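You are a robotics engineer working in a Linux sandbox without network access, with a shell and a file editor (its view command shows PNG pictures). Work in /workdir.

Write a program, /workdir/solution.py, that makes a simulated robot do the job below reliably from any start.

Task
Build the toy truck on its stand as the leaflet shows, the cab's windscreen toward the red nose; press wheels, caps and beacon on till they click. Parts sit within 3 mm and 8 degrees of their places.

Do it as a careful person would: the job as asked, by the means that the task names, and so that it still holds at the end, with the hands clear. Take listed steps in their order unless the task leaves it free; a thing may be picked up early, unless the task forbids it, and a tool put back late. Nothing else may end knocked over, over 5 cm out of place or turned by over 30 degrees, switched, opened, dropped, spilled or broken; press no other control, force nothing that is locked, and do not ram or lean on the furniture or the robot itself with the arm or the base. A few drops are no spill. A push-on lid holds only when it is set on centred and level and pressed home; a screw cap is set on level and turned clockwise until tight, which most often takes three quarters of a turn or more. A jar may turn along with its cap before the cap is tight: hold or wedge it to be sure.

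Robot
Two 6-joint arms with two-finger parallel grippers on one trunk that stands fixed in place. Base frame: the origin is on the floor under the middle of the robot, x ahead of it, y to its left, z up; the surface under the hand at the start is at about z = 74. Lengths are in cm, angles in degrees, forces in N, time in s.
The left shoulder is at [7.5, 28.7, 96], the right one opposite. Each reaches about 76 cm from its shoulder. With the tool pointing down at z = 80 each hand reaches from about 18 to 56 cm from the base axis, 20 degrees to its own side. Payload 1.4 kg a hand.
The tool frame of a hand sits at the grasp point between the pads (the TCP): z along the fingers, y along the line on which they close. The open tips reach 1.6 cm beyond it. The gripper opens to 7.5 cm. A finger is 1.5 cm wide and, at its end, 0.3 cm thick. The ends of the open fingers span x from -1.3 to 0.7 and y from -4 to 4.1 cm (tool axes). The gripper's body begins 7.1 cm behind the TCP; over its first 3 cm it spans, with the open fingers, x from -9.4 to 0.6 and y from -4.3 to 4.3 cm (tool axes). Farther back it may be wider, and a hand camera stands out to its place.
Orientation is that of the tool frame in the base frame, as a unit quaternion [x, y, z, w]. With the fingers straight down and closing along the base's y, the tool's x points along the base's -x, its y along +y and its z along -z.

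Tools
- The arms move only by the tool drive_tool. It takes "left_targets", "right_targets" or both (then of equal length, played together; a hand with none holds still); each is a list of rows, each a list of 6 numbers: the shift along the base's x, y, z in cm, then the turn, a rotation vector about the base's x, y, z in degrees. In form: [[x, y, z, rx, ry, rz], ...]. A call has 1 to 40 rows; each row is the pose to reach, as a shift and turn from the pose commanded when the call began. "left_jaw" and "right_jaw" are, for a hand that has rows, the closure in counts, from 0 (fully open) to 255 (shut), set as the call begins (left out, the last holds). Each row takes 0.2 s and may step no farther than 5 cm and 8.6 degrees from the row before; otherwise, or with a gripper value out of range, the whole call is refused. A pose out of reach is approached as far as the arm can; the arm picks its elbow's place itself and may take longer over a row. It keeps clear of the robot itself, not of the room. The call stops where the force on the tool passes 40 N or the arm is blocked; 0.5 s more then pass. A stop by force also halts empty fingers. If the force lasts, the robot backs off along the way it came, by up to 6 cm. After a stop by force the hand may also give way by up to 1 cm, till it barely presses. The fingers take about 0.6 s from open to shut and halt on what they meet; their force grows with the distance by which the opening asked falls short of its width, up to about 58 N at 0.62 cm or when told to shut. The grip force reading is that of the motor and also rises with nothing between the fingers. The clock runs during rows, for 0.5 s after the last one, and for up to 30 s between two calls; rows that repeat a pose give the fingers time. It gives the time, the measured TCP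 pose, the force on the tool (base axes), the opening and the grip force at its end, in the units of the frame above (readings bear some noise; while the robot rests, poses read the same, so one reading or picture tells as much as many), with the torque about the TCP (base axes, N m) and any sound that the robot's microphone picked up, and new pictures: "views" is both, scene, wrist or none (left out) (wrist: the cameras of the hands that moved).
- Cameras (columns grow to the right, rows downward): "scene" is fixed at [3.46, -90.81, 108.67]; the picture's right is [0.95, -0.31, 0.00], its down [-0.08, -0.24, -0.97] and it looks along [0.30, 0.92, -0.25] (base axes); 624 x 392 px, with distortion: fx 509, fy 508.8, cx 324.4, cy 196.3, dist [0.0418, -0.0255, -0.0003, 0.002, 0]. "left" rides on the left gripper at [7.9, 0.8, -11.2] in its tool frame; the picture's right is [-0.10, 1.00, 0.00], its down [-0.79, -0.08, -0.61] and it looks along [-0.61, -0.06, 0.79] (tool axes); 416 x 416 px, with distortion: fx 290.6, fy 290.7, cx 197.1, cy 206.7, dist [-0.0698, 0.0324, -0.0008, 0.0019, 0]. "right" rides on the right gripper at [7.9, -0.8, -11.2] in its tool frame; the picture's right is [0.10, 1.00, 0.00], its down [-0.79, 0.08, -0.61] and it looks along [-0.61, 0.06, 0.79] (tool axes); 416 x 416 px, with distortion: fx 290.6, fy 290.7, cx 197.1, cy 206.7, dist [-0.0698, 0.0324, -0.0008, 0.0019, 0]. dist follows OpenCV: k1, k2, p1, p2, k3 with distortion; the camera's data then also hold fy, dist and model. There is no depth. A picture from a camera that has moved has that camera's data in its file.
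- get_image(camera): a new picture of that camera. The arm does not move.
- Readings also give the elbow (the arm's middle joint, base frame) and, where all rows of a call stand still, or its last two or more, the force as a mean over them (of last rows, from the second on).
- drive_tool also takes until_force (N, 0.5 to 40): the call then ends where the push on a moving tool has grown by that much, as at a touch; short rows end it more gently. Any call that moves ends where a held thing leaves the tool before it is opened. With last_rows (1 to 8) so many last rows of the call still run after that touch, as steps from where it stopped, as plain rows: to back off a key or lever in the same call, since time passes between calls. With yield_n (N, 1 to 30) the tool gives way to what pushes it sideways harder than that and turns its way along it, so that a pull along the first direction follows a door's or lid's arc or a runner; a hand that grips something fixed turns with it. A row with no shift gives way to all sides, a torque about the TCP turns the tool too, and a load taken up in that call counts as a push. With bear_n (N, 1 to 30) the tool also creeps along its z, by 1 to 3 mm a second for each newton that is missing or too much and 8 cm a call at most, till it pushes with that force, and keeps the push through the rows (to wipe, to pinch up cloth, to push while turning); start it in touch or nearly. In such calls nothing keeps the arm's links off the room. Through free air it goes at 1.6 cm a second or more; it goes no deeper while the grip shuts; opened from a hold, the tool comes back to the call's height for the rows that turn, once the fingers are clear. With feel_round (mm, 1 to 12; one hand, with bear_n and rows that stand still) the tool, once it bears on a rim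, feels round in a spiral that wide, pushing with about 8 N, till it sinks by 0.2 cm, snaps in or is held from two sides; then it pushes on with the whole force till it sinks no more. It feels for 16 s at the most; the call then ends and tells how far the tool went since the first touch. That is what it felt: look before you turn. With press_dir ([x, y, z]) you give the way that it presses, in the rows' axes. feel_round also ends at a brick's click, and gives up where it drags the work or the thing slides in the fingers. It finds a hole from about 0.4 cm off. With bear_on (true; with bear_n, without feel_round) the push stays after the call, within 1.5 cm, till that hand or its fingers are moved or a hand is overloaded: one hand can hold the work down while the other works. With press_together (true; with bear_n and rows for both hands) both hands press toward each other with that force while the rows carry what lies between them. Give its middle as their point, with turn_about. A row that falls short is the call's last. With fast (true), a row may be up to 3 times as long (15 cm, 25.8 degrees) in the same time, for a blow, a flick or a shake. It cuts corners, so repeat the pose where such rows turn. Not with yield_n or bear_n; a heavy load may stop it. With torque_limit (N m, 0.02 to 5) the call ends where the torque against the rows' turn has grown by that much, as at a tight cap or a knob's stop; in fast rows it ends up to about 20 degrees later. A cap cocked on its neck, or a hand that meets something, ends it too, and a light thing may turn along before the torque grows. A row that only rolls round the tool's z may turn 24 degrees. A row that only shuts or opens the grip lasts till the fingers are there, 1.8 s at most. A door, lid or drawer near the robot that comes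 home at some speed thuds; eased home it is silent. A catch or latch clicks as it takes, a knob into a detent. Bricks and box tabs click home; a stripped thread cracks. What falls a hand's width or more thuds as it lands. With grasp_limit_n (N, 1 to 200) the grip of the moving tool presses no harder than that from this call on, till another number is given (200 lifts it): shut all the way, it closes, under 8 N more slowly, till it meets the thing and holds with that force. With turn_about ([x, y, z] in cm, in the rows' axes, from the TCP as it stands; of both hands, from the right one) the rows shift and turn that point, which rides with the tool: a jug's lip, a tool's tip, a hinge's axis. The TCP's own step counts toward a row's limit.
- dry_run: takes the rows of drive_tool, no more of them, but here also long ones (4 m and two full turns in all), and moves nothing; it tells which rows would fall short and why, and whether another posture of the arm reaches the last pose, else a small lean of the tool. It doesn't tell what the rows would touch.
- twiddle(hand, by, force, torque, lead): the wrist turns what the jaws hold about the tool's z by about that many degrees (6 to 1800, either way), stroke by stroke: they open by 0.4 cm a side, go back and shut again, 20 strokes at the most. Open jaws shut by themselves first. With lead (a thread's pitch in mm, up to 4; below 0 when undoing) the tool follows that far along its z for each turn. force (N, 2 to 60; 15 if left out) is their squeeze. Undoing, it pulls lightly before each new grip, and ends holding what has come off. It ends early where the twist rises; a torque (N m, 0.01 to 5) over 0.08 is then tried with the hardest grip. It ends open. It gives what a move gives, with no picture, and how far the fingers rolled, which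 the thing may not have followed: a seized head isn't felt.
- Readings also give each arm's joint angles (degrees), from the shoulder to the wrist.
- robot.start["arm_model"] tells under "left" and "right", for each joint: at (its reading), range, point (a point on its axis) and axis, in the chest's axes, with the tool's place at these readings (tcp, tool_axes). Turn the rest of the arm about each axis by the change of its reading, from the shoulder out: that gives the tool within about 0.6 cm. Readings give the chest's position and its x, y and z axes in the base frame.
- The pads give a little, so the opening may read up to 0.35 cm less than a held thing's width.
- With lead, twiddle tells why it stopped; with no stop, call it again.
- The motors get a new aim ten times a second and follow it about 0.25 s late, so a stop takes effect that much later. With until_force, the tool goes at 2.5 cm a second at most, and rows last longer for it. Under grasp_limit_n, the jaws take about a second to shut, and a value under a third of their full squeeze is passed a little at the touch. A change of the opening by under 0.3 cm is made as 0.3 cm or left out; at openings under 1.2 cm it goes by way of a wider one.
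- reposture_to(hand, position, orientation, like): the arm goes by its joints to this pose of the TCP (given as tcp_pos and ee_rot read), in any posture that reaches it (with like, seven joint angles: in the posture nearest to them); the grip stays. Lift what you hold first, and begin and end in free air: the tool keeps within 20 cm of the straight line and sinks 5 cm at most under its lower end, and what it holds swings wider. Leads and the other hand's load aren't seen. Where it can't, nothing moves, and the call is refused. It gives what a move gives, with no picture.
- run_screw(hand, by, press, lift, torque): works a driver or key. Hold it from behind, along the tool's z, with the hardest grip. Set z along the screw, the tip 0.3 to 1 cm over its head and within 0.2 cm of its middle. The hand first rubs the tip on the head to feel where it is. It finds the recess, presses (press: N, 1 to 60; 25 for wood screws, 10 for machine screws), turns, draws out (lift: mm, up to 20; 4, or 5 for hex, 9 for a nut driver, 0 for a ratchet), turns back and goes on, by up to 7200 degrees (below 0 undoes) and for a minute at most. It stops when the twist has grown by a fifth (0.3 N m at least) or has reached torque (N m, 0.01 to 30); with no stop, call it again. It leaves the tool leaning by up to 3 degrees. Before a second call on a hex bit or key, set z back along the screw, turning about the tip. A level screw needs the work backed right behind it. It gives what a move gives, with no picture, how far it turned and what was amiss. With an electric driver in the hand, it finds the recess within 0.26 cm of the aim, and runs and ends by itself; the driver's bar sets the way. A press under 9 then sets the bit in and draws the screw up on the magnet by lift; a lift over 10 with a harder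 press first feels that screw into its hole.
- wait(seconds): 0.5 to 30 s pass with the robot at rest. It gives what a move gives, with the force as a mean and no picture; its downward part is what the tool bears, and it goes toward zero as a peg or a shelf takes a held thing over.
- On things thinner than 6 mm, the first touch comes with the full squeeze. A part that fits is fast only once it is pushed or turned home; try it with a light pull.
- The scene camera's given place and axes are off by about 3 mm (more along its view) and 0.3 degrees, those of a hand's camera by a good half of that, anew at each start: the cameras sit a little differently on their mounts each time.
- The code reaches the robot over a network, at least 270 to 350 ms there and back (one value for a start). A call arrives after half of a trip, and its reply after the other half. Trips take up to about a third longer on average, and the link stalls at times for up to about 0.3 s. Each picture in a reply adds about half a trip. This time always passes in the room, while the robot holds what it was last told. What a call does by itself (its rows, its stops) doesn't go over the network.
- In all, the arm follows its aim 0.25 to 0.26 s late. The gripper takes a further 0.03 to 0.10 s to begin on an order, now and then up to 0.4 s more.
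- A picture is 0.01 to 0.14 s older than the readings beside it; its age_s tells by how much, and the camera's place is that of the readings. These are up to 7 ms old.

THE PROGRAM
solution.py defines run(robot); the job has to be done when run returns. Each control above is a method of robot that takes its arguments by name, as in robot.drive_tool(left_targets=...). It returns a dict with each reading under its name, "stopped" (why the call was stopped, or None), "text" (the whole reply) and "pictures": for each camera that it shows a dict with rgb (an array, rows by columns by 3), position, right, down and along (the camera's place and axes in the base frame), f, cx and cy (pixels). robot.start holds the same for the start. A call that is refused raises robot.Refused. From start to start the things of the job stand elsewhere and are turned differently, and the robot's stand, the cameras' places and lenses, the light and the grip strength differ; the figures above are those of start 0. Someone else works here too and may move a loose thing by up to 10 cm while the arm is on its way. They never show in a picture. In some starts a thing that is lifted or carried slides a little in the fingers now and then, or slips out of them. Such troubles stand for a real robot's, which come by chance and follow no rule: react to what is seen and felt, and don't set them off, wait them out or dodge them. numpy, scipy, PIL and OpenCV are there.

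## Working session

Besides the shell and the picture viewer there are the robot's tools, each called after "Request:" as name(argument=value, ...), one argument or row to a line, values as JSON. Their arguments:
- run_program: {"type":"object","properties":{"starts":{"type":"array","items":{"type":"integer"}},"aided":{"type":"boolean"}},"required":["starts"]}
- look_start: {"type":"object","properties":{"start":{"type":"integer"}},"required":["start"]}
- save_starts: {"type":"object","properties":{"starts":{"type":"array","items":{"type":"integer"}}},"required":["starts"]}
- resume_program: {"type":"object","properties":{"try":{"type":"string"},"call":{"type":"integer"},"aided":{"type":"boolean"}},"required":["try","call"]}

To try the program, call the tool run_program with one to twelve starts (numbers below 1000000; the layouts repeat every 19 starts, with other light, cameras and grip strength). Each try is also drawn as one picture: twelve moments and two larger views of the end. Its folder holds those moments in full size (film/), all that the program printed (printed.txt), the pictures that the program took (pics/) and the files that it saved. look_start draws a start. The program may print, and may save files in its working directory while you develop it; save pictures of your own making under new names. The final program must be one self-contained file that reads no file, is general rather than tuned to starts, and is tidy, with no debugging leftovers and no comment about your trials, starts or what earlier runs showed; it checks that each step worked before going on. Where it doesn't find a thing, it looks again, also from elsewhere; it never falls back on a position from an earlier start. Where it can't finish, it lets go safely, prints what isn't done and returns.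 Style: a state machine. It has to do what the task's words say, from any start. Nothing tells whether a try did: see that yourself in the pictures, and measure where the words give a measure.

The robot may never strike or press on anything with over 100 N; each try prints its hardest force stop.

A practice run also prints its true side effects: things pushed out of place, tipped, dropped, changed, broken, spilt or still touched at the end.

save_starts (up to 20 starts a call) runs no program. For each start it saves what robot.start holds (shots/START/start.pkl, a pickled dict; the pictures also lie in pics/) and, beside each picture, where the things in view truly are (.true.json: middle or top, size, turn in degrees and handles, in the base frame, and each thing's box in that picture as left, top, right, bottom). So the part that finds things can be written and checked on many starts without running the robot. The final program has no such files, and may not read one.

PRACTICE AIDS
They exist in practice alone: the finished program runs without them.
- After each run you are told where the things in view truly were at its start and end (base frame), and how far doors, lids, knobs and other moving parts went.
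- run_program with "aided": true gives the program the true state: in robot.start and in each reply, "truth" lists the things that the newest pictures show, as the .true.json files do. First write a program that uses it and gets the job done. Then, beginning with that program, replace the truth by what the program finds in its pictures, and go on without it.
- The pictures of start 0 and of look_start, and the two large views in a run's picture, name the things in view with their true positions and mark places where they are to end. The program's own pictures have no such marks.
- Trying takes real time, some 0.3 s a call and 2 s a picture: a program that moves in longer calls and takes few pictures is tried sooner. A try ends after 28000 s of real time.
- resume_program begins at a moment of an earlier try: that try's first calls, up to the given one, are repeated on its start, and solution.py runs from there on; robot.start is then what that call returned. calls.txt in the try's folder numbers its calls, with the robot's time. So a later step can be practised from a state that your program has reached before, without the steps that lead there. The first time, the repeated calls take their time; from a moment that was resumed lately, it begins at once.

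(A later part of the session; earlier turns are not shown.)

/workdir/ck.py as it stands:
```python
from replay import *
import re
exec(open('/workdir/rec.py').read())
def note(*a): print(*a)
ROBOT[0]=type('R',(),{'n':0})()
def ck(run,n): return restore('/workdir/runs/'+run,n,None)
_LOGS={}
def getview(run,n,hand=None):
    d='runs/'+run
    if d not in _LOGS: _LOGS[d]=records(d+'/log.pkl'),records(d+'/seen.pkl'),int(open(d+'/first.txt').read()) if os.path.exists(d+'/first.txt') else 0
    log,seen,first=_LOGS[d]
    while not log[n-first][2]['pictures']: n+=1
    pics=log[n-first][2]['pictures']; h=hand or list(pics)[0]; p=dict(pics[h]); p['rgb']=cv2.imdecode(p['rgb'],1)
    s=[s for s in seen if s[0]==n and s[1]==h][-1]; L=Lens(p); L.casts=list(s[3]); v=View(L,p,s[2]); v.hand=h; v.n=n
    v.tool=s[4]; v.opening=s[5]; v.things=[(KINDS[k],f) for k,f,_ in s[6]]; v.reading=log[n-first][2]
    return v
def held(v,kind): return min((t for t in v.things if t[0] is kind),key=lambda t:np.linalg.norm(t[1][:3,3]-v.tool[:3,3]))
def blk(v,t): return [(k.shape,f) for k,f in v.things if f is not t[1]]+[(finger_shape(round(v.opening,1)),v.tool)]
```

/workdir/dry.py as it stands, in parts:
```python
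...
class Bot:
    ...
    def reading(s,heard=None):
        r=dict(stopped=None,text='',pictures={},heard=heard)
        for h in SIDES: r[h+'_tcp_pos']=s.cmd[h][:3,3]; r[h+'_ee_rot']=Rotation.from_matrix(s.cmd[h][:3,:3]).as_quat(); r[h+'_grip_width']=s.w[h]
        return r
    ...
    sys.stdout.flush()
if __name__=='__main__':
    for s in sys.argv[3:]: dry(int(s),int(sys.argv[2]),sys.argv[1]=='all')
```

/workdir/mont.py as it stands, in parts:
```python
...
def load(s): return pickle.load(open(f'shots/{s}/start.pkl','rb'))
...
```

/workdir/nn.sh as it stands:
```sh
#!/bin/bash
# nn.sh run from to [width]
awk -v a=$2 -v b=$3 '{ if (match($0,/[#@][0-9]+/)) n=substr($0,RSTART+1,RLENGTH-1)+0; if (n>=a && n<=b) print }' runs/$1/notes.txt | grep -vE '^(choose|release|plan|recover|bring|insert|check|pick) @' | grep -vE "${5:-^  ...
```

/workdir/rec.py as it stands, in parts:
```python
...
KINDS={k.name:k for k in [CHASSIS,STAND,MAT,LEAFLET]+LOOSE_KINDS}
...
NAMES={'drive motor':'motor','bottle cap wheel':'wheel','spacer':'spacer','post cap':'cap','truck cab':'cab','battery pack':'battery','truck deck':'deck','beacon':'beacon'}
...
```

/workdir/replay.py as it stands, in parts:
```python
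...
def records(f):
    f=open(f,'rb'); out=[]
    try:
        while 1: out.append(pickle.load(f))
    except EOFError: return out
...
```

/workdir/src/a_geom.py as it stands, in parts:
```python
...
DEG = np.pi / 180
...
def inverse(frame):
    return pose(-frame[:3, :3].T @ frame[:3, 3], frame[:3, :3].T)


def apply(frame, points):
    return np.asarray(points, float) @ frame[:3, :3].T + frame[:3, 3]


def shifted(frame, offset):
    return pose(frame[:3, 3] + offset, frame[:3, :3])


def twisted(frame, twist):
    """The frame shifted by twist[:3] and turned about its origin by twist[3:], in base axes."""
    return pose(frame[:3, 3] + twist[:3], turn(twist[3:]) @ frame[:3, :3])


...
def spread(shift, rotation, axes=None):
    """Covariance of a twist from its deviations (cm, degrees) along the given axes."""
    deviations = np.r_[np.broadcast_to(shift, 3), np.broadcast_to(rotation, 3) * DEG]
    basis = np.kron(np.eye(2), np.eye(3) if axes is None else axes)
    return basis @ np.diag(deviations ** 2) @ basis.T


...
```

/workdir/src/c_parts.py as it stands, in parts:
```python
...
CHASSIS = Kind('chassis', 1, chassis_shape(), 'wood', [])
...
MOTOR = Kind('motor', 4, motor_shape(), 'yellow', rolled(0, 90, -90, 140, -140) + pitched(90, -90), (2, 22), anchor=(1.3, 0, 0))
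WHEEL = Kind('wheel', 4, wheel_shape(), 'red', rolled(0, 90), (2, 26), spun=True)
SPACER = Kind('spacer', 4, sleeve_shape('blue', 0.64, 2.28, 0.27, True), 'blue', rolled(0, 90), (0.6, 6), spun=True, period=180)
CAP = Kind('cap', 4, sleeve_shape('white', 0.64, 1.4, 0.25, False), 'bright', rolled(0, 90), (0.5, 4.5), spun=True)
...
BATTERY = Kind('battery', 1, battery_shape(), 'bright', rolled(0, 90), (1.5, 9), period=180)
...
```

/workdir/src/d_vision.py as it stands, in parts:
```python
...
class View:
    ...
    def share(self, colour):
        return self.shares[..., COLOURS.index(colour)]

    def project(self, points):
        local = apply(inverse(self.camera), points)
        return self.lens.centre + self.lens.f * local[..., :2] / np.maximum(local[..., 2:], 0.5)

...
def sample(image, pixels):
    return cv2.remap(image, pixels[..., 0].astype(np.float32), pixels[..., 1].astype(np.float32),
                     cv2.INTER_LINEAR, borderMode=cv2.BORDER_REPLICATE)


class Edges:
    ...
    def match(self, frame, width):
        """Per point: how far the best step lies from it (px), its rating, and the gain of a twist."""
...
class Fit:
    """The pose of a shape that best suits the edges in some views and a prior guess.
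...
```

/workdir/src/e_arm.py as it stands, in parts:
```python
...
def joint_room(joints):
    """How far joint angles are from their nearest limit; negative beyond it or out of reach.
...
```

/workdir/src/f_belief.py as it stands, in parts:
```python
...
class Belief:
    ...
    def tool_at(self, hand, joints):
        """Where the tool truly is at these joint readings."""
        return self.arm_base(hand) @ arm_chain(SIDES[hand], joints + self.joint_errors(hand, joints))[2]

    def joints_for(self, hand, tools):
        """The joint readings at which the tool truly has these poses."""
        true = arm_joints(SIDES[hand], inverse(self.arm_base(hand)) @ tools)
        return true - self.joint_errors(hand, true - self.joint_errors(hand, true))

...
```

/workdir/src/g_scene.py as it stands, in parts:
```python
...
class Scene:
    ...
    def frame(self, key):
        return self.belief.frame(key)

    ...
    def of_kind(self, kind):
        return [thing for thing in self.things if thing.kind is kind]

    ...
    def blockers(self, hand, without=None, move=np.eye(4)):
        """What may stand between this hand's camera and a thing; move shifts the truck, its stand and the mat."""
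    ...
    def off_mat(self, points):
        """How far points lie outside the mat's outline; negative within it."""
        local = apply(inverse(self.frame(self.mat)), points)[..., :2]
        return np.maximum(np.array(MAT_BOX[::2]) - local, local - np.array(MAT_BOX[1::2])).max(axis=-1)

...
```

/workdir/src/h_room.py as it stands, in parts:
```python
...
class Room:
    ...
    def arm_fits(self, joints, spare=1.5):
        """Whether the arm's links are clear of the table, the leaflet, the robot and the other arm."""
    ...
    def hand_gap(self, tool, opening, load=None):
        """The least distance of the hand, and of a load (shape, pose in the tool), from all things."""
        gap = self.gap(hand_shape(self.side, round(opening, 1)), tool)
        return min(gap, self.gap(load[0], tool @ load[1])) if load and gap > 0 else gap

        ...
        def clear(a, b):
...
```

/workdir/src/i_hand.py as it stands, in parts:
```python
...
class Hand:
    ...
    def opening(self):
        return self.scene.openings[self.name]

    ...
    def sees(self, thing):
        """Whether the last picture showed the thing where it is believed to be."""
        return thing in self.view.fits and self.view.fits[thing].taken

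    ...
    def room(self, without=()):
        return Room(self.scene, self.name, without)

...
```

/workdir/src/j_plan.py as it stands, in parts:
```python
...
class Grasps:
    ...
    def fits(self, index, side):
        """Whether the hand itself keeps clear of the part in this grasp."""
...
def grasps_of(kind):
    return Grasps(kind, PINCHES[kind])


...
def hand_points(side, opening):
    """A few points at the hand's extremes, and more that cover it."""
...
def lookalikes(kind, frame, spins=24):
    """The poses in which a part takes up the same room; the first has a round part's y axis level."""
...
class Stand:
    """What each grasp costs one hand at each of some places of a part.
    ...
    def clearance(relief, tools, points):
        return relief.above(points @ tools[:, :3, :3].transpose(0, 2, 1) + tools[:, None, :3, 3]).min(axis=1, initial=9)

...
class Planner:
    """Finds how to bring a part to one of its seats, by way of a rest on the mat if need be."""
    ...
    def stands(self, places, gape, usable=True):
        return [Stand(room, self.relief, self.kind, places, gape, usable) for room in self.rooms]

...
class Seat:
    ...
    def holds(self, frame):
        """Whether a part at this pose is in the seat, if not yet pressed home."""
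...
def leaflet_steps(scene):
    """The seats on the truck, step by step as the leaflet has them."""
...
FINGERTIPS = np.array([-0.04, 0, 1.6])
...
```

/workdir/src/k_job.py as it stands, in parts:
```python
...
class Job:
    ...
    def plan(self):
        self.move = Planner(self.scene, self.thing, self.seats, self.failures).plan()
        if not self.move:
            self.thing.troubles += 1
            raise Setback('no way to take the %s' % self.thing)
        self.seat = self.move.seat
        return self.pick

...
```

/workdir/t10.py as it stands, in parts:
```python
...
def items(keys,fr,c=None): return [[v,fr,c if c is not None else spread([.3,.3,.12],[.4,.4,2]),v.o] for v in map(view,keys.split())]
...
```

View /workdir/v/a.png

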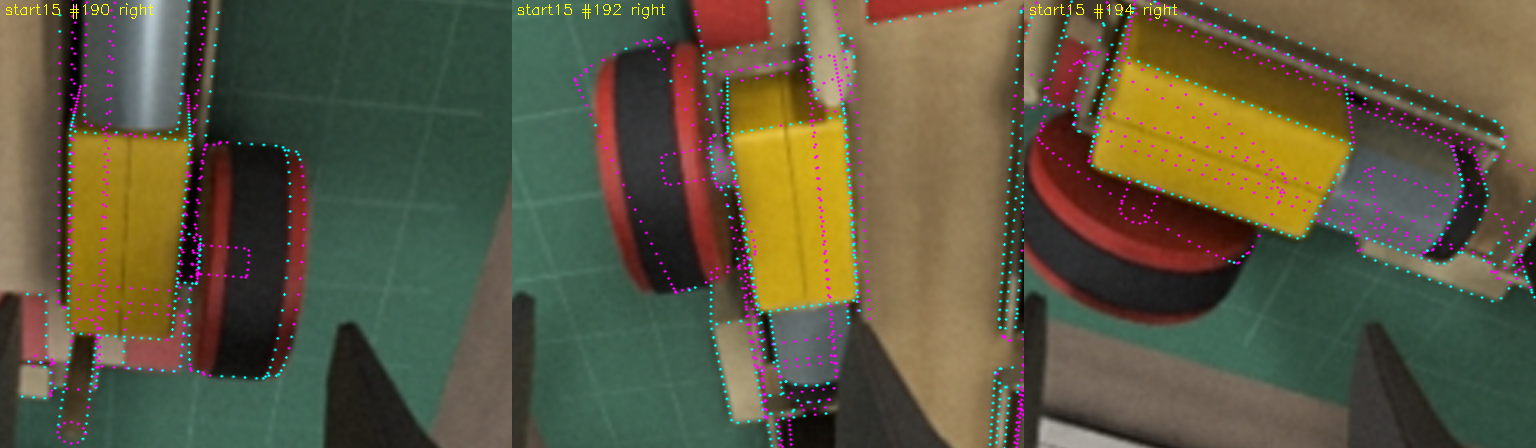

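```bash
cd /workdir && export OMP_NUM_THREADS=1 OPENBLAS_NUM_THREADS=1 && cat > t50.py <<'E'
# seat checks: tracked score in first view, and the best rival, against the truth
from ck import *
import glob
rows={}
for d in sorted(sum([glob.glob('runs/'+p+'*') for p in sys.argv[1:]],[])):
    run=d[5:]
    for l in open(d+'/notes.txt'):
        m=re.match(r'check @(\d+) (\w+)',l)
        if not m or m[2] in('cap','None'): continue
        n=int(m[1]); kind=KINDS[m[2]]
        try:
            job,st=ck(run,n); v=getview(run,n)
        except Exception as e: continue
        if st!='check' or v.n!=n: continue
        sc=job.scene; t=job.seat.thing; F=sc.frame(t); others=sc.blockers(v.hand,t)
        f=Fit(t.shape,F,sc.belief.doubt(t,(v.hand,'camera'))+spread(.01,.05),[v],others,(1.5,.9))
        doubt=spread(.3,10); tw=np.random.default_rng(0).multivariate_normal(np.zeros(6),doubt,8)*(np.arange(8)>0)[:,None]
        r=max([Fit(t.shape,F,doubt,[v],others,(6,3,1.5,.9),twisted(F,x)) for x in tw],key=lambda x:x.support*(x.match+x.quality)*np.exp(-.01*x.surprise))
        tr=v.reading.get('truth') or []; tr=tr.get('things',[]) if isinstance(tr,dict) else tr
        c=apply(F,t.shape.middle); x=min([x for x in tr if NAMES.get(x['name'])==kind.name],key=lambda x:np.linalg.norm(x['centre']-c),default=None)
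        rows.setdefault(kind.name,[]).append((run[:3]+run[9:],n,f.quality,f.match,f.support,r.quality,r.match,r.support,job.seat.holds(F),job.seat.holds(r.frame),x and (x['centre'][2],x.get('tilt'))))
    _LOGS.clear() if '_LOGS' in globals() else __import__('ck')._LOGS.clear()
pickle.dump(rows,open('/tmp/rows50_%s.pkl'%sys.argv[1],'wb'))
E
(timeout 560 python3 t50.py 019 > /tmp/a.txt 2>&1 & timeout 560 python3 t50.py 017 >/tmp/b.txt 2>&1; wait); tail -3 /tmp/a.txt /tmp/b.txt; python3 - <<'E'
import pickle,numpy as np
rows={}
for p in('019','017'):
    for k,v in pickle.load(open('/tmp/rows50_%s.pkl'%p,'rb')).items(): rows.setdefault(k,[]).extend(v)
for k,v in rows.items():
    a=np.array([r[2:8] for r in v]); print(k,len(v),'q',np.percentile(a[:,0],[0,5,25,50]).round(2),'m',np.percentile(a[:,1],[0,5,25,50]).round(2),'sup',np.percentile(a[:,2],[0,5,50]).round(),'ratio',np.percentile(a[:,5]/a[:,2],[50,75,95,100]).round(2),'rival not holding',sum(not r[9] for r in v))
    for r in v:
        if r[2]+r[3]<1.0 or not r[8] or k!='wheel' and k!='spacer' and not r[9]: print('   ',r[0],r[1],np.round(r[2:8],2),*r[8:])
E
```

```text
wheel 19 q [0.07 0.07 0.27 0.38] m [0.11 0.17 0.52 0.57] sup [ 2.  2. 17.] ratio [1.73 2.1  4.89 8.28] rival not holding 16
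    01910 295 [ 0.4   0.56 17.78  0.54  0.72 30.87] True False (78.2, 90)
    01911 364 [ 0.27  0.56  9.1   0.57  0.69 17.41] True False (78.2, 91)
    01913 273 [0.07 0.18 2.06 0.36 0.48 8.9 ] True False (79.5, 65)
    01916 266 [ 0.3   0.67  7.95  0.72  0.91 16.88] True False (78.2, 91)
    01916 299 [ 0.13  0.43  2.89  0.74  0.86 12.04] True False (78.2, 90)
    01917 325 [ 0.12  0.36  3.21  0.73  0.91 14.46] True False (78.2, 91)
    0192 279 [ 0.39  0.6  17.23  0.52  0.71 29.54] True False (78.2, 90)
    0194 276 [ 0.38  0.56 17.38  0.5   0.66 27.3 ] True True (78.2, 90)
    0171 304 [ 0.43  0.54 22.31  0.56  0.73 29.14] True False (78.2, 90)
    0171 374 [ 0.38  0.57 16.87  0.5   0.81 29.23] True False (78.2, 90)
    01714 227 [ 0.07  0.11  2.31  0.63  0.91 19.11] True False (77.2, 91)
    0178 257 [ 0.37  0.5  20.12  0.52  0.66 31.61] True True (78.2, 90)
spacer 18 q [0.12 0.41 0.52 0.58] m [0.64 0.79 0.87 0.94] sup [ 3. 23. 32.] ratio [1.27 1.36 1.66 1.91] rival not holding 10
    0198 333 [0.12 0.87 2.94 0.12 0.83 2.96] True True (78.2, 0)
motor 1 q [0.58 0.58 0.58 0.58] m [0.74 0.74 0.74 0.74] sup [59. 59. 59.] ratio [1.08 1.08 1.08 1.08] rival not holding 1
    0179 138 [ 0.58  0.74 58.89  0.65  0.86 63.5 ] False False (78.2, 90)tail: option used in invalid context -- 3
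```

```bash
cd /workdir && sed -n '/^class Patch/,$p' src/d_vision.py; sed -n '1,/^class Edges/p' src/d_vision.py
```

```text
class Patch:
    """The part of a picture round a pixel that has the colours of one kind of part."""

    def __init__(self, view, kind, pixel, others):
        self.view, self.shape = view, kind.shape
        radius = 1.7 * kind.shape.radius * view.lens.f / np.linalg.norm(view.on_level(pixel, MAT_LEVEL + 1) - view.camera[:3, 3])
        pixel = np.clip(pixel, 0, np.array(view.lens.size) - 1)
        self.corner = np.maximum(np.round(pixel - radius - 4), 0).astype(int)
        window = tuple(slice(low, int(middle + radius + 5)) for low, middle in zip(self.corner[::-1], pixel[::-1]))
        colours = {solid.colours[0] for solid in kind.shape.solids} - {'any'}
        self.clear = view.lens.inside[window].astype(np.uint8)
        for shape, frame in others:
            if shape.radius < 20:
                silhouette(view, shape, frame, self.clear, 0, self.corner)
        self.own = np.max([view.share(colour)[window] for colour in colours], axis=0) * self.clear
        key = ((view.share(kind.colour)[window] > 0.5) * self.clear).astype(np.uint8)
        count, labels, stats, middles = cv2.connectedComponentsWithStats(key)
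        apart = np.linalg.norm(middles[1:] + self.corner - pixel, axis=1) - np.sqrt(stats[1:, cv2.CC_STAT_AREA])
        self.key = labels == (1 + apart.argmin() if count > 1 else -1)

    def overlap(self, frame):
        """How well the shape at this pose covers the patch, and the patch fills it (0 to 1)."""
        mask = np.zeros(self.clear.shape, np.uint8)
        silhouette(self.view, self.shape, frame, mask, 1, self.corner)
        mask = (mask & self.clear) > 0
        return self.own[mask].sum() / (mask.sum() + (self.key & ~mask).sum() + 1)

    def filling(self, frame):
        """The share of what shows of the shape at this pose that has its colours."""
        mask = np.zeros(self.clear.shape, np.uint8)
        silhouette(self.view, self.shape, frame, mask, 1, self.corner)
        mask = (mask & self.clear) > 0
        return (self.own[mask].sum() + 20) / (mask.sum() + 20)

# ---------------------------------------------------------------- vision

MAT_TINT = np.array([-0.42, -0.17, np.log(110)])
MARGIN = 10


def chroma(rgb):
    """Log ratios of red and blue to green."""
    logs = np.log(rgb + 4)
    return logs[..., 0] - logs[..., 1], logs[..., 2] - logs[..., 1]


def colour_shares(rgb):
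    """For balanced colours, how far each pixel belongs to each of COLOURS (0 to 1)."""
    a, b = chroma(rgb)
    light = rgb.mean(axis=-1)
    lit = ramp(rgb.max(axis=-1), 22, 40)
    neutral = ramp(np.hypot(a - 0.01, b), 0.2, 0.1)
    shares = {
        'any': np.ones_like(a),
        'mat': ramp(a, -0.12, -0.26) * ramp(b, -0.42, -0.32) * ramp(b, 0.12, 0.0),
        'wood': ramp(a, -0.16, -0.02) * ramp(a, 0.42, 0.3) * ramp(b, -0.14, -0.22) * ramp(b, -0.7, -0.55) * lit,
        'red': ramp(a, 0.3, 0.5) * ramp(b + 0.15 * a, -0.36, -0.2) * lit,
        'orange': ramp(a, 0.24, 0.38) * ramp(b + 0.15 * a, -0.2, -0.36) * lit,
        'yellow': ramp(b, -0.45, -0.65) * ramp(a, -0.2, -0.05) * ramp(a, 0.42, 0.3) * lit,
        'blue': ramp(b, 0.1, 0.28) * ramp(a, -0.03, -0.16),
        'green': ramp(b, -0.27, -0.4) * ramp(a, -0.25, -0.42) * lit,
        'white': neutral * ramp(light, 45, 80),
        'bright': neutral * ramp(light, 90, 115),
        'grey': ramp(np.hypot(a + 0.05, b), 0.26, 0.14) * ramp(light, 25, 45),
        'black': ramp(np.hypot(a, b), 0.34, 0.18) * ramp(light, 100, 75),
    }
    return np.stack([shares[name] for name in COLOURS], axis=-1).astype(np.float32)


class Lens:
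    """Takes distortion, colour cast and exposure out of one camera's pictures, going by the green mat."""

    def __init__(self, picture):
        height, width = picture['rgb'].shape[:2]
        self.f = picture['f']
        self.centre = np.array([picture['cx'], picture['cy']]) + MARGIN
        given = np.array([[self.f, 0, picture['cx']], [0, picture.get('fy', self.f), picture['cy']], [0, 0, 1]])
        ideal = np.array([[self.f, 0, self.centre[0]], [0, self.f, self.centre[1]], [0, 0, 1]])
        self.size = (width + 2 * MARGIN, height + 2 * MARGIN)
        self.maps = cv2.initUndistortRectifyMap(given, np.array(picture.get('dist', np.zeros(5)), float), None,
                                                ideal, self.size, cv2.CV_32FC1)
        self.inside = ((self.maps[0] > 3) & (self.maps[0] < width - 4)
                       & (self.maps[1] > 3) & (self.maps[1] < height - 4))
        self.casts = []

    def develop(self, picture):
        rgb = cv2.remap(picture['rgb'].astype(np.float32), *self.maps, cv2.INTER_CUBIC,
                        borderMode=cv2.BORDER_REPLICATE).clip(0, 255)
        coarse = cv2.resize(rgb, None, fx=0.25, fy=0.25, interpolation=cv2.INTER_AREA)
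        a, b = chroma(coarse)
        on_mat = (a < -0.22) & (coarse[..., 1] > 50) & (np.abs(b + 0.17) < 0.22)
        if on_mat.mean() > 0.04:
            self.casts.append([np.median(a[on_mat]), np.median(b[on_mat]), np.log(np.percentile(coarse[on_mat, 1], 80))])
        red, blue, light = np.median(self.casts[-15:], axis=0) - MAT_TINT if self.casts else np.zeros(3)
        return rgb * np.exp(-light - np.array([red, 0, blue])).astype(np.float32)


class View:
    """A picture and the pose of its camera."""

    def __init__(self, lens, picture, camera):
        self.lens, self.camera = lens, camera
        self.rgb = lens.develop(picture)
        self.smooth = cv2.GaussianBlur(self.rgb, (0, 0), 0.6)
        self.shares = colour_shares(self.smooth)
        light = np.log(self.rgb.clip(0).sum(axis=2) + 10)
        self.ridges = cv2.GaussianBlur(light, (0, 0), 0.7) - cv2.GaussianBlur(light, (0, 0), 1.6)
        self.bare = cv2.erode(colour_shares(cv2.blur(self.rgb, (5, 5)))[..., COLOURS.index('mat')], np.ones((5, 5)))

    def share(self, colour):
        return self.shares[..., COLOURS.index(colour)]

    def project(self, points):
        local = apply(inverse(self.camera), points)
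        return self.lens.centre + self.lens.f * local[..., :2] / np.maximum(local[..., 2:], 0.5)

    def rays(self, pixels):
        flat = (np.asarray(pixels, float) - self.lens.centre) / self.lens.f
        return unit(np.concatenate([flat, np.ones_like(flat[..., :1])], axis=-1)) @ self.camera[:3, :3].T

    def on_level(self, pixels, height):
        rays, eye = self.rays(pixels), self.camera[:3, 3]
        return eye + rays * (height - eye[2]) / np.minimum(rays[..., 2:], -1e-3)

    def sees(self, points, others=()):
        """Which points lie in the picture with nothing known in front of them."""
        pixels = np.round(self.project(points)).astype(int)
        seen = ((pixels >= 0) & (pixels < self.lens.size)).all(axis=1)
        seen &= (points - self.camera[:3, 3]) @ self.camera[:3, 2] > 1
        seen[seen] = self.lens.inside[pixels[seen, 1], pixels[seen, 0]]
        eye = self.camera[:3, 3]
        rays = unit(points - eye)
        for shape, frame in others:
            to_middle = apply(frame, shape.middle) - eye
            near = seen & (to_middle @ to_middle - (rays @ to_middle) ** 2 < (shape.radius + 0.2) ** 2)
            if near.any():
                back = inverse(frame)
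                seen[near] = ~shape.hides(apply(back, eye), apply(back, points[near]), grow=0.05, short=0.2)
        return seen


def sample(image, pixels):
    return cv2.remap(image, pixels[..., 0].astype(np.float32), pixels[..., 1].astype(np.float32),
                     cv2.INTER_LINEAR, borderMode=cv2.BORDER_REPLICATE)


class Edges:
```

```bash
cd /workdir && export OMP_NUM_THREADS=1 OPENBLAS_NUM_THREADS=1 && cat > t51.py <<'E'
from ck import *
import ck as CK
def filled(v,kind,F,others):
    pts=apply(F,kind.shape.cloud[::3]); vis=v.sees(pts,others)
    if vis.mean()<.25: return None
    cols={s.colours[0] for s in kind.shape.solids}-{'any'}
    return np.max([sample(v.share(c),v.project(pts[vis])[None])[0] for c in cols],axis=0).mean()
seats=[s for st in leaflet_steps(type('S',(),{'chassis':None})()) for s in st]
def local(s): return s.frame if s.base.base is None else local(s.base)@s.frame
res={}
for run in sys.argv[1:]:
    seen=records('runs/'+run+'/seen.pkl')
    for s in seen[30::3]:
        v=getview(run,s[0],s[1]); C=[f for k,f in v.things if k is CHASSIS][0]
        for seat in seats:
            if seat.kind not in (WHEEL,SPACER,MOTOR,BATTERY): continue
            F=C@local(seat)
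            if np.linalg.norm(F[:3,3]-v.camera[:3,3])>22: continue
            near=[t for t in v.things if t[0] is seat.kind and np.linalg.norm(t[1][:3,3]-F[:3,3])<4.]
            occ=[t for t in near if np.linalg.norm(t[1][:3,3]-F[:3,3])<.35]
            if near and not occ: continue
            if seat.kind is WHEEL and not any(t[0] is MOTOR and np.linalg.norm(t[1][:3,3]-F[:3,3])<3.3 for t in v.things): continue
            x=filled(v,seat.kind,F,blk(v,occ[0] if occ else (None,None)))
            if x is not None: res.setdefault((seat.kind.name,bool(occ)),[]).append((x,run,s[0]))
    CK._LOGS.clear()
for k in sorted(res): print(k,len(res[k]),np.percentile([r[0] for r in res[k]],[0,1,5,25,50,75,95,99,100]).round(2),[r[1][9:]+'#%d'%r[2] for r in sorted(res[k],reverse=not k[1])[:3]])
E
(timeout 560 python3 t51.py 019_start{1,2,3,4} > /tmp/a.txt 2>&1 & timeout 560 python3 t51.py 019_start{10,11,17} >/tmp/b.txt 2>&1; wait); cat /tmp/a.txt /tmp/b.txt
```

```text
('battery', False) 106 [0.   0.   0.   0.05 0.12 0.39 0.83 0.93 0.95] ['3#384', '3#451', '3#448']
('battery', True) 1 [0.89 0.89 0.89 0.89 0.89 0.89 0.89 0.89 0.89] ['2#488']
('motor', False) 42 [0.   0.   0.   0.   0.01 0.03 0.06 0.07 0.08] ['3#79', '1#59', '2#69']
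('motor', True) 336 [0.53 0.58 0.69 0.78 0.83 0.87 0.92 0.95 0.96] ['2#221', '1#496', '1#501']
('spacer', False) 220 [0. 0. 0. 0. 0. 0. 0. 0. 0.] ['4#290', '4#287', '4#287']
('spacer', True) 41 [0.22 0.24 0.31 0.44 0.49 0.51 0.56 0.64 0.68] ['2#378', '1#470', '2#537']
('wheel', False) 90 [0.   0.   0.   0.   0.01 0.02 0.06 0.1  0.14] ['4#94', '3#70', '1#272']
('wheel', True) 213 [0.53 0.63 0.67 0.77 0.82 0.88 0.93 0.94 0.95] ['2#389', '3#221', '2#394']
('battery', False) 79 [0.   0.   0.02 0.07 0.14 0.59 0.71 0.8  0.96] ['10#378', '11#367', '17#420']
('battery', True) 3 [0.85 0.85 0.85 0.86 0.87 0.9  0.92 0.92 0.92] ['11#836', '11#862', '11#888']
('motor', False) 48 [0.   0.   0.   0.   0.   0.01 0.02 0.03 0.04] ['17#149', '10#60', '10#60']
('motor', True) 275 [0.59 0.61 0.69 0.76 0.82 0.86 0.92 0.94 0.96] ['10#469', '10#481', '17#322']
('spacer', False) 182 [0. 0. 0. 0. 0. 0. 0. 0. 0.] ['17#378', '17#375', '17#347']
('spacer', True) 17 [0.12 0.13 0.13 0.23 0.44 0.47 0.55 0.55 0.55] ['11#479', '11#471', '11#474']
('wheel', False) 60 [0.   0.   0.   0.   0.   0.02 0.05 0.08 0.08] ['10#175', '11#195', '11#206']
('wheel', True) 191 [0.26 0.39 0.6  0.74 0.81 0.85 0.92 0.95 0.98] ['10#465', '11#367', '10#217']
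```

```bash
cd /workdir && export OMP_NUM_THREADS=1 OPENBLAS_NUM_THREADS=1 && ./nn.sh 019_start4 375 450 120 | grep -v ' I ' | head -50 | tr '\n' ';'; echo; ./nn.sh 019_start10 395 490 120 | grep -v ' I '| head -40 | tr '\n' ';'; ls runs/019_start4/ck | sort -n | tail -22 | tr '\n' ' '; ls runs/019_start10/ck | sort -n | tail -22 | tr '\n' ' '
```

```text
search @388 cap right;study @389 cap right; SETBACK @394 study: the cap is not to be seen clearly;study @395 cap right; SETBACK @398 plan: no way to take the cap;study @399 cap right; SETBACK @405 study: the cap is not to be seen clearly;study @406 cap right; SETBACK @407 plan: no way to take the cap;study @408 cap right; SETBACK @414 study: the cap is not to be seen clearly;study @415 cap right; SETBACK @416 plan: no way to take the cap;study @417 cap right; SETBACK @423 study: the cap is not to be seen clearly;study @424 cap right; SETBACK @425 plan: no way to take the cap;study @426 cap right; SETBACK @432 study: the cap is not to be seen clearly;study @433 cap right; SETBACK @434 plan: no way to take the cap;study @435 cap right; SETBACK @441 study: the cap is not to be seen clearly;study @442 cap right; SETBACK @443 plan: no way to take the cap;finish @444 cap right;
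search @405 cap right;search @409 cap left;study @411 cap right; move cap right w 1.3 cost 0.9 z [0. 0. -1.] [0. -0. -1.] from [28.1 -19.6 75.8] to [44.7 -16.5 80.7] seat;search @427 cap right;search @430 cap right;search @433 cap right;search @436 cap right;study @437 cap right; move cap right w 1.3 cost 2.8 z [0.29 0.03 -0.96] [-0.12 0.23 -0.97] from [38.5 -43.3 74.8] to [44.8 0.3 80.7] seat;study @439 cap right; SETBACK @442 study: the cap is not to be seen clearly;search @443 cap right;search @446 cap right;search @449 cap right;search @452 cap right;search @455 cap right;study @456 cap right; SETBACK @461 plan: no way to take the cap;study @462 cap right; SETBACK @467 plan: no way to take the cap;study @468 cap right; SETBACK @469 plan: no way to take the cap;study @470 cap right; SETBACK @471 plan: no way to take the cap;study @472 cap right; SETBACK @473 plan: no way to take the cap;study @474 cap right; SETBACK @475 plan: no way to take the cap;study @476 cap right; SETBACK @477 plan: no way to take the cap;study @478 cap right; SETBACK @479 plan: no way to take the cap;study @480 cap right; SETBACK @481 plan: no way to take the cap;study @482 cap right; SETBACK @483 plan: no way to take the cap;study @484 cap right; SETBACK @485 plan: no way to take the cap;finish @486 cap right;398.pkl 399.pkl 405.pkl 406.pkl 407.pkl 408.pkl 414.pkl 415.pkl 416.pkl 417.pkl 423.pkl 424.pkl 425.pkl 426.pkl 432.pkl 433.pkl 434.pkl 435.pkl 441.pkl 442.pkl 443.pkl 444.pkl 461.pkl 462.pkl 467.pkl 468.pkl 469.pkl 470.pkl 471.pkl 472.pkl 473.pkl 474.pkl 475.pkl 476.pkl 477.pkl 478.pkl 479.pkl 480.pkl 481.pkl 482.pkl 483.pkl 484.pkl 485.pkl 486.pkl 
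```

```bash
cd /workdir && export OMP_NUM_THREADS=1 OPENBLAS_NUM_THREADS=1 && python3 show.py 019_start4 4 0.95 - +390 +392 +396 +398 019_start10 +438 +440 +458 +461; python3 - <<'E'
from ck import *
for run,n in (('019_start4',398),('019_start10',461)):
    job,st=ck(run,n); sc=job.scene; M=inverse(sc.frame(sc.mat))
    print(run,st,'leaflet',sc.leaflet and (M@sc.frame(sc.leaflet))[:3,3],'hints',[(k,p.round(1),round(m,2)) for k,p,m in sc.hints if k is CAP])
    for t in sc.of_kind(CAP): F=sc.frame(t); print('  ',F[:3,3],F[:3,2],(M@F)[:3,3],(M@F)[:3,2],sc.off_mat(F[:3,3]),t.fitted,t.sure,t.ends_known,t is job.thing)
E
cat runs/019_start4/notes.txt | awk '/search @388/,/SETBACK @398/' | sed -E 's/(mot|whe|sta|dec|cab|bat|spa|bea):[^ ]* ?//g' | cut -c1-120;  cat runs/019_start10/notes.txt | awk '/study @437/,/SETBACK @442/' | sed -E 's/(mot|whe|sta|dec|cab|bat|spa|bea):[^ ]* ?//g' | cut -c1-120
```

```text
019_start4 recover leaflet [-4.37 13.21 -0.71] hints [(cap, array([ 22.7, -22.4,  75.7]), np.float64(1.12)), (cap, array([ 18.7, -20.7,  74.6]), np.float64(0.9)), (cap, array([ 41.5, -45.9,  74.6]), np.float64(1.2)), (cap, array([ 22.8, -12.4,  74.7]), np.float64(1.07)), (cap, array([50.6,  7.7, 75.7]), np.float64(1.14)), (cap, array([22.9, 19.1, 74.6]), np.float64(0.91)), (cap, array([31.6, 27.4, 74.6]), np.float64(0.9)), (cap, array([ 31. , -42.5,  76. ]), np.float64(0.95)), (cap, array([ 22.5, -18.9,  76.1]), 1.0), (cap, array([23.3, -2.1, 75.8]), np.float64(0.91)), (cap, array([19.2,  4.2, 74.6]), np.float64(1.24)), (cap, array([19. , 24.2, 74.7]), np.float64(1.04)), (cap, array([20.4, 19. , 74.6]), np.float64(0.98)), (cap, array([22.6, 15.9, 74.6]), np.float64(0.87)), (cap, array([ 38.2, -42.8,  74.7]), np.float64(0.82)), (cap, array([ 34.7, -42.9,  75.9]), np.float64(1.2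)), (cap, array([ 22.8, -38.6,  75.8]), np.float64(1.05)), (cap, array([ 18.9, -27.7,  74.6]), np.float64(1.12)), (cap, array([ 18.8, -12.5,  74.6]), np.float64(1.25)), (cap, array([ 27.9, -42.8,  75.8]), np.float64(0.97))]
   [ 40.94 -17.07  80.45] [ 0.   -0.01  1.  ] [ 8.4  -2.01  5.35] [0.01 0.   1.  ] -12.459745746893265 True True True False
   [ 22.07 -31.35  74.64] [ 1.   -0.01  0.  ] [ 22.76 -20.82  -0.46] [0.01 1.   0.  ] 1.3712391674652018 False True True True
   [ 22.65 -19.    74.68] [ 0.94 -0.19  0.26] [ 10.41 -20.29  -0.42] [0.19 0.95 0.26] 0.838681332846491 False False False False
019_start10 recover leaflet [-6.81 13.85 -0.62] hints [(cap, array([ 22.2, -20.4,  74.6]), np.float64(0.98)), (cap, array([ 18.5, -20.2,  74.6]), np.float64(0.88)), (cap, array([ 58.3, -25.2,  74.6]), np.float64(0.87)), (cap, array([ 22.6, -38. ,  74.6]), np.float64(0.89)), (cap, array([ 64.2, -30.6,  74.6]), np.float64(1.24))]
   [ 40.97 -16.47  80.48] [-0.01  0.01  1.  ] [ 8.32 -1.86  5.38] [-0.01 -0.01  1.  ] -12.313799442417878 True True True False
   [ 44.77 -16.5   80.5 ] [-0.    0.01  1.  ] [8.35 1.93 5.4 ] [-0.01 -0.    1.  ] -8.521845464334024 True True True False
   [ 54.81 -14.51  74.62] [ 0.99 -0.14  0.  ] [ 6.37 11.97 -0.48] [0.14 0.99 0.  ] 1.5184465855256484 False True True True
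search @388 cap right
  #389 r 
choose @389 cap right
study @389 cap right
  #390 r cap:66,93/27/0
  #391 r cap:67,95/27/0
  #392 r cap:67,94/27/1
  #393 r cap:56,80/18/2
  #394 r cap:70,90/28/0
  SETBACK @394 study: the cap is not to be seen clearly
recover @394 cap right
choose @395 cap right
study @395 cap right
  #396 r cap:49,84/19/0
  #397 r cap:48,85/19/0 cap:81,97/32/0
  #398 r cap:34,68/18/0
plan @398 cap right
  SETBACK @398 plan: no way to take the cap
study @437 cap right
  #438 r cap:29,69/13/2
plan @438 cap right
  move cap right w 1.3 cost 2.8 z [ 0.29  0.03 -0.96] [-0.12  0.23 -0.97] from [ 38.5 -43.3  74.8] to [44.8  0.3 80.7] s
pick @438 cap right
  #439 r cap:38,46/17/1! 
study @439 cap right
  #440 r cap:33,59/15/1! 
  #441 r cap:34,45/15/1! 
  #442 r cap:17,35/7/0! 
  SETBACK @442 study: the cap is not to be seen clearly
```

View /workdir/v/a.png

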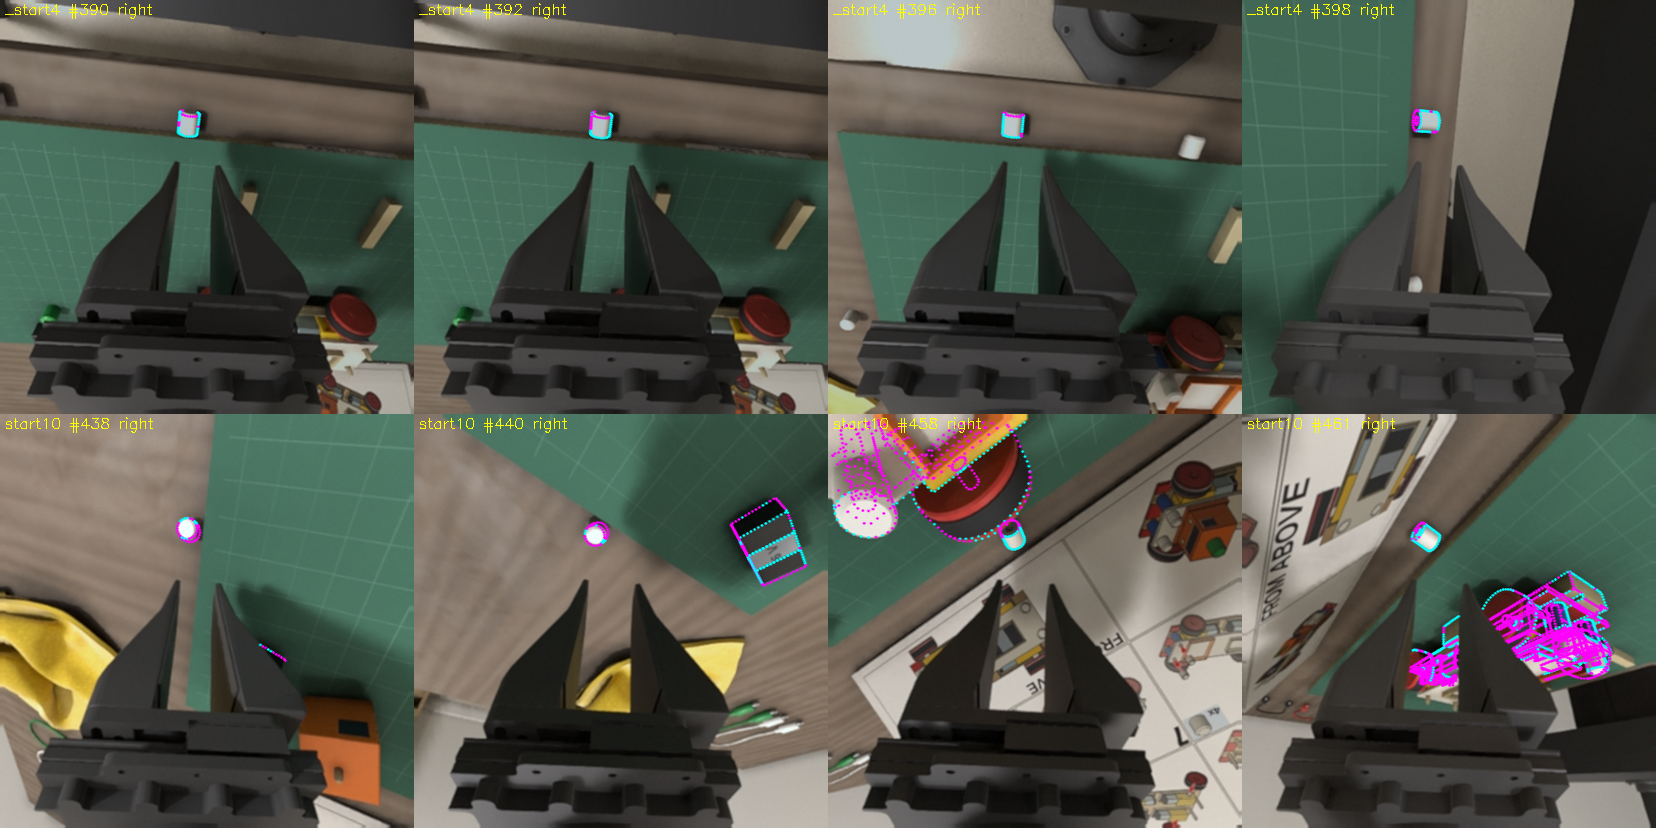

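```bash
cd /workdir && export OMP_NUM_THREADS=1 OPENBLAS_NUM_THREADS=1 && cat > t52.py <<'E'
from ck import *
def why(run,n,which=None):
    job,st=ck(run,n); sc=job.scene; t=job.thing if which is None else sc.of_kind(job.thing.kind)[which]; F=sc.frame(t)
    t0=time.time(); p=Planner(sc,t,job.seats,0); print('==',run,n,t,F[:3,3],F[:3,2],F[:3,0],'off',sc.off_mat(F[:3,3]).round(2))
    here=[(lookalikes(t.kind,F),p.LIFT)]
    for gape in (1.2,.6):
        for s in p.stands(here,gape):
            idx=np.argwhere(np.isfinite(s.costs)); ok=[]; reasons={}
            for r,g in idx[np.argsort(s.costs[tuple(idx.T)])][:150]:
                tool=s.frames[r]@s.grasps.frames[g]; b=sc.belief; bad=None
                if not s.grasps.fits(g,s.room.side): bad='fits'
                for o in p.LIFT:
                    q=(b.joints_near if o is p.LIFT[-1] else b.joints_for)(s.room.hand,shifted(tool,o))
                    if bad: break
                    if joint_room(q)<2*DEG: bad='room%.1f'%o[2]
                    elif not s.room.arm_fits(q): bad='arm'
                    elif s.room.hand_gap(b.tool_at(s.room.hand,q),s.opening(s.grasps.widths[g]))<.05: bad='gap%.1f'%o[2]
                reasons[bad]=reasons.get(bad,0)+1
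                if not bad: ok.append((tool[:3,2].round(1).tolist(),round(float(s.costs[r,g]),1)))
            if len(idx): print('  ',gape,s.room.hand,len(idx),reasons,ok[:3])
    m=p.plan(); print('   plan',m and (m.hand,m.width,round(float(m.cost),1),(m.source@m.grasp)[:3,2],(m.target@m.grasp)[:3,2],bool(m.seat)),'%.0fs'%(time.time()-t0))
if __name__=='__main__':
    for a in sys.argv[1:]:
        a=a.split(':'); why(a[0].replace('_','_start'),int(a[1]),int(a[2]) if len(a)>2 else None)
E
grep -H -m2 'no way to take' runs/01[79]*/notes.txt | grep -v 'cab\|019.*spacer' | sed 's/runs.//; s/.notes.txt//' | awk '{print $1,$3,$NF}' | tr '\n' ';'; python3 t52.py 019_4:398 019_4:398:2 019_10:461
```

```text
017_start12: @173 motor;017_start12: @175 motor;017_start6: @570 cap;017_start6: @637 cap;017_start9: @148 motor;017_start9: @150 motor;019_start10: @461 cap;019_start10: @467 cap;019_start13: @90 motor;019_start4: @398 cap;019_start4: @407 cap;== 019_start4 398 cap [ 22.07 -31.35  74.64] [ 1.   -0.01  0.  ] [-0.01 -1.    0.  ] off 1.37
   plan None 0s
== 019_start4 398 cap [ 22.65 -19.    74.68] [ 0.94 -0.19  0.26] [ 0.21  0.98 -0.04] off 0.84
   plan None 0s
== 019_start10 461 cap [ 54.81 -14.51  74.62] [ 0.99 -0.14  0.  ] [-0.14 -0.99  0.05] off 1.52
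   plan None 0s
```

```bash
cd /workdir && export OMP_NUM_THREADS=1 OPENBLAS_NUM_THREADS=1 && cat > t53.py <<'E'
from ck import *
def why(run,n,which=None):
    job,st=ck(run,n); sc=job.scene; t=job.thing if which is None else sc.of_kind(job.thing.kind)[which]; F=sc.frame(t)
    p=Planner(sc,t,job.seats,0); print('==',run,n,t,F[:3,3],F[:3,2],F[:3,0],'off',sc.off_mat(F[:3,3]).round(2))
    G=grasps_of(t.kind); frames=np.array(lookalikes(t.kind,F))
    rows,cols=np.nonzero(frames[:,2,:3]@G.frames[:,:3,2].T<-.45); tools=frames[rows]@G.frames[cols]
    for room in p.rooms:
        free=joint_room(sc.belief.joints_for(room.hand,tools)); k=free>2*DEG
        if not k.any(): continue
        gaps=np.array([Stand.clearance(p.relief,tools[i:i+1],hand_points(room.side,round(G.widths[cols[i]]+.6,1))[1])[0] for i in np.flatnonzero(k)])
        idx=np.flatnonzero(k)[np.argsort(-gaps)[:60]]
        ex=[room.hand_gap(tools[i],round(G.widths[cols[i]]+.6,1)) for i in idx]
        print(' ',room.hand,k.sum(),'of',len(k))
        for j in np.argsort(ex)[::-1][:4]:
            i=idx[j]; print('     relief %.2f exact %.2f free %.0f w %.1f'%(np.sort(gaps)[::-1][j],ex[j],free[i]/DEG,G.widths[cols[i]]),'z',tools[i][:3,2],'y',tools[i][:3,1],'x',tools[i][:3,0],'tip',apply(tools[i],FINGERTIPS)-F[:3,3],room.arm_fits(sc.belief.joints_for(room.hand,tools[i])))
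for a in sys.argv[1:]:
    a=a.split(':'); why(a[0].replace('_','_start'),int(a[1]),int(a[2]) if len(a)>2 else None)
E
python3 t53.py 019_4:398 019_4:398:2 019_10:461 019_13:90 2>&1 | sed -E 's/ +/ /g'; ls runs/017_start{12,9,6}/ck | tr '\n' ' ' | grep -oE '\b(17[0-9]|14[0-9]|5[67][0-9]|63[0-9])\.pkl' | tr '\n' ' '
```

```text
== 019_start4 398 cap [ 22.07 -31.35 74.64] [ 1. -0.01 0. ] [-0.01 -1. 0. ] off 1.37
 left 317 of 1582
 relief -3.70 exact -0.69 free 4 w 1.3 z [-0.51 -0.61 -0.61] y [-0.01 -0.71 0.71] x [ 0.86 -0.37 -0.35] tip [-0.13 -0.23 -0.23] True
 relief -6.16 exact -0.89 free 4 w 1.3 z [-0.51 -0.61 -0.61] y [-0.01 -0.71 0.71] x [ 0.86 -0.37 -0.35] tip [-0.25 -0.43 -0.43] True
 relief -6.39 exact -1.12 free 4 w 1.3 z [-0.51 -0.61 -0.61] y [-0.01 -0.71 0.71] x [ 0.86 -0.37 -0.35] tip [-0.38 -0.66 -0.67] True
 relief -3.30 exact -1.18 free 7 w 1.3 z [-0.27 -0.68 -0.68] y [ 0.01 0.71 -0.71] x [-0.96 0.2 0.18] tip [-0.14 -0.23 -0.23] True
 right 767 of 1582
 relief -0.02 exact 0.05 free 31 w 1.3 z [-0.09 0. -1. ] y [ 0.01 1. -0. ] x [-1. 0.01 0.09] tip [-0.08 0. -0.34] False
 relief -0.05 exact -0.05 free 31 w 1.3 z [-0.09 0. -1. ] y [ 0.01 1. -0. ] x [-1. 0.01 0.09] tip [-0.15 0. -0.64] False
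 relief -0.13 exact -0.06 free 36 w 1.3 z [-0.17 0. -0.98] y [ 0.01 1. -0. ] x [-0.98 0.01 0.17] tip [-0.11 0. -0.34] True
 relief -0.40 exact -0.07 free 32 w 1.3 z [-0.09 -0.26 -0.96] y [ 0.01 0.97 -0.26] x [-1. 0.04 0.08] tip [-0.08 -0.09 -0.33] False
== 019_start4 398 cap [ 22.65 -19. 74.68] [ 0.94 -0.19 0.26] [ 0.21 0.98 -0.04] off 0.84
 left 423 of 1676
 relief -1.00 exact -0.06 free 2 w 1.3 z [-0.22 -0.19 -0.96] y [ 0.26 0.93 -0.25] x [-0.94 0.31 0.16] tip [-0.13 -0.05 -0.33] True
 relief -1.25 exact -0.29 free 23 w 1.3 z [-0.29 -0.4 -0.87] y [ 0.3 0.82 -0.48] x [-0.91 0.4 0.12] tip [-0.15 -0.12 -0.3 ] True
 relief -1.30 exact -0.33 free 11 w 1.3 z [-0.37 -0.37 -0.85] y [ 0.3 0.82 -0.48] x [-0.88 0.44 0.19] tip [-0.17 -0.11 -0.29] True
 relief -1.00 exact -0.34 free 3 w 1.3 z [-0.22 -0.19 -0.96] y [ 0.26 0.93 -0.25] x [-0.94 0.31 0.16] tip [-0.24 -0.1 -0.61] True
 right 1004 of 1676
 relief -0.94 exact -0.01 free 46 w 1.3 z [-0.14 -0.22 -0.97] y [ 0.26 0.93 -0.25] x [-0.96 0.29 0.07] tip [-0.1 -0.06 -0.33] True
 relief -0.60 exact -0.01 free 37 w 1.3 z [-0.08 0.02 -1. ] y [ 0.2 0.98 -0. ] x [-0.98 0.2 0.08] tip [-0.15 0.03 -0.64] True
 relief -0.68 exact -0.05 free 41 w 1.3 z [-0.17 0.03 -0.99] y [ 0.2 0.98 -0. ] x [-0.97 0.2 0.17] tip [-0.2 0.04 -0.62] True
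 relief -1.00 exact -0.06 free 46 w 1.3 z [-0.22 -0.19 -0.96] y [ 0.26 0.93 -0.25] x [-0.94 0.31 0.16] tip [-0.13 -0.05 -0.33] True
== 019_start10 461 cap [ 54.81 -14.51 74.62] [ 0.99 -0.14 0. ] [-0.14 -0.99 0.05] off 1.52
 left 96 of 1582
 relief -6.19 exact -0.06 free 12 w 1.3 z [ 0.81 -0.11 -0.57] y [ 0.14 0.99 -0. ] x [-0.57 0.08 -0.82] tip [ 0.07 -0.01 -0.07] True
 relief -4.69 exact -0.10 free 4 w 1.3 z [ 0.76 -0.1 -0.64] y [ 0.14 0.99 -0. ] x [-0.64 0.09 -0.77] tip [ 0.23 -0.03 -0.27] True
 relief -4.91 exact -0.18 free 4 w 1.3 z [ 0.76 -0.1 -0.64] y [ 0.14 0.99 -0. ] x [-0.64 0.09 -0.77] tip [ 0.07 -0.01 -0.08] True
 relief -5.11 exact -0.22 free 22 w 1.3 z [ 0.74 -0.27 -0.62] y [ 0.13 0.96 -0.26] x [-0.66 -0.11 -0.74] tip [ 0.06 -0.03 -0.07] True
 right 339 of 1582
 relief 0.14 exact 0.07 free 44 w 1.3 z [ 0.34 -0.05 -0.94] y [ 0.14 0.99 -0. ] x [-0.93 0.13 -0.34] tip [ 0.07 -0.01 -0.35] True
 relief 0.11 exact 0.03 free 56 w 1.3 z [ 0.42 -0.06 -0.91] y [ 0.14 0.99 -0. ] x [-0.9 0.12 -0.42] tip [ 0.1 -0.01 -0.34] True
 relief -0.09 exact -0.01 free 67 w 1.3 z [ 0.5 -0.07 -0.87] y [ 0.14 0.99 -0. ] x [-0.86 0.12 -0.5 ] tip [ 0.13 -0.02 -0.33] True
 relief -1.27 exact -0.04 free 73 w 1.3 z [ 0.57 -0.08 -0.82] y [ 0.14 0.99 -0. ] x [-0.81 0.11 -0.57] tip [ 0.16 -0.02 -0.32] True
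== 019_start13 90 motor [60.65 34.15 74.92] [-0.01 -0. 1. ] [-0.04 1. 0. ] off 2.27
 left 60 of 600
 relief 0.04 exact 0.08 free 70 w 6.3 z [ 0.71 0.03 -0.7 ] y [-0.04 1. 0. ] x [-0.7 -0.03 -0.71] tip [-0.12 -0. 0.16] True
 relief 0.02 exact 0.02 free 71 w 6.3 z [ 0.65 0.03 -0.76] y [-0.04 1. 0. ] x [-0.76 -0.03 -0.65] tip [-0.11 -0. 0.17] True
 relief 0.65 exact 0.02 free 60 w 6.3 z [ 0.77 0.03 -0.64] y [-0.04 1. 0. ] x [-0.63 -0.02 -0.77] tip [-0.14 -0.01 0.15] True
 relief -0.17 exact -0.00 free 60 w 6.3 z [ 0.77 0.03 -0.64] y [-0.04 1. 0. ] x [-0.63 -0.02 -0.77] tip [ 0.07 0. -0.08] True
147.pkl 148.pkl 170.pkl 172.pkl 173.pkl 174.pkl 175.pkl 176.pkl 177.pkl 178.pkl 179.pkl 140.pkl 141.pkl 145.pkl 146.pkl 171.pkl 172.pkl 178.pkl 564.pkl 570.pkl 571.pkl 573.pkl 579.pkl 631.pkl 634.pkl 635.pkl 636.pkl 637.pkl 638.pkl 639.pkl 145.pkl 146.pkl 147.pkl 148.pkl 149.pkl 
```

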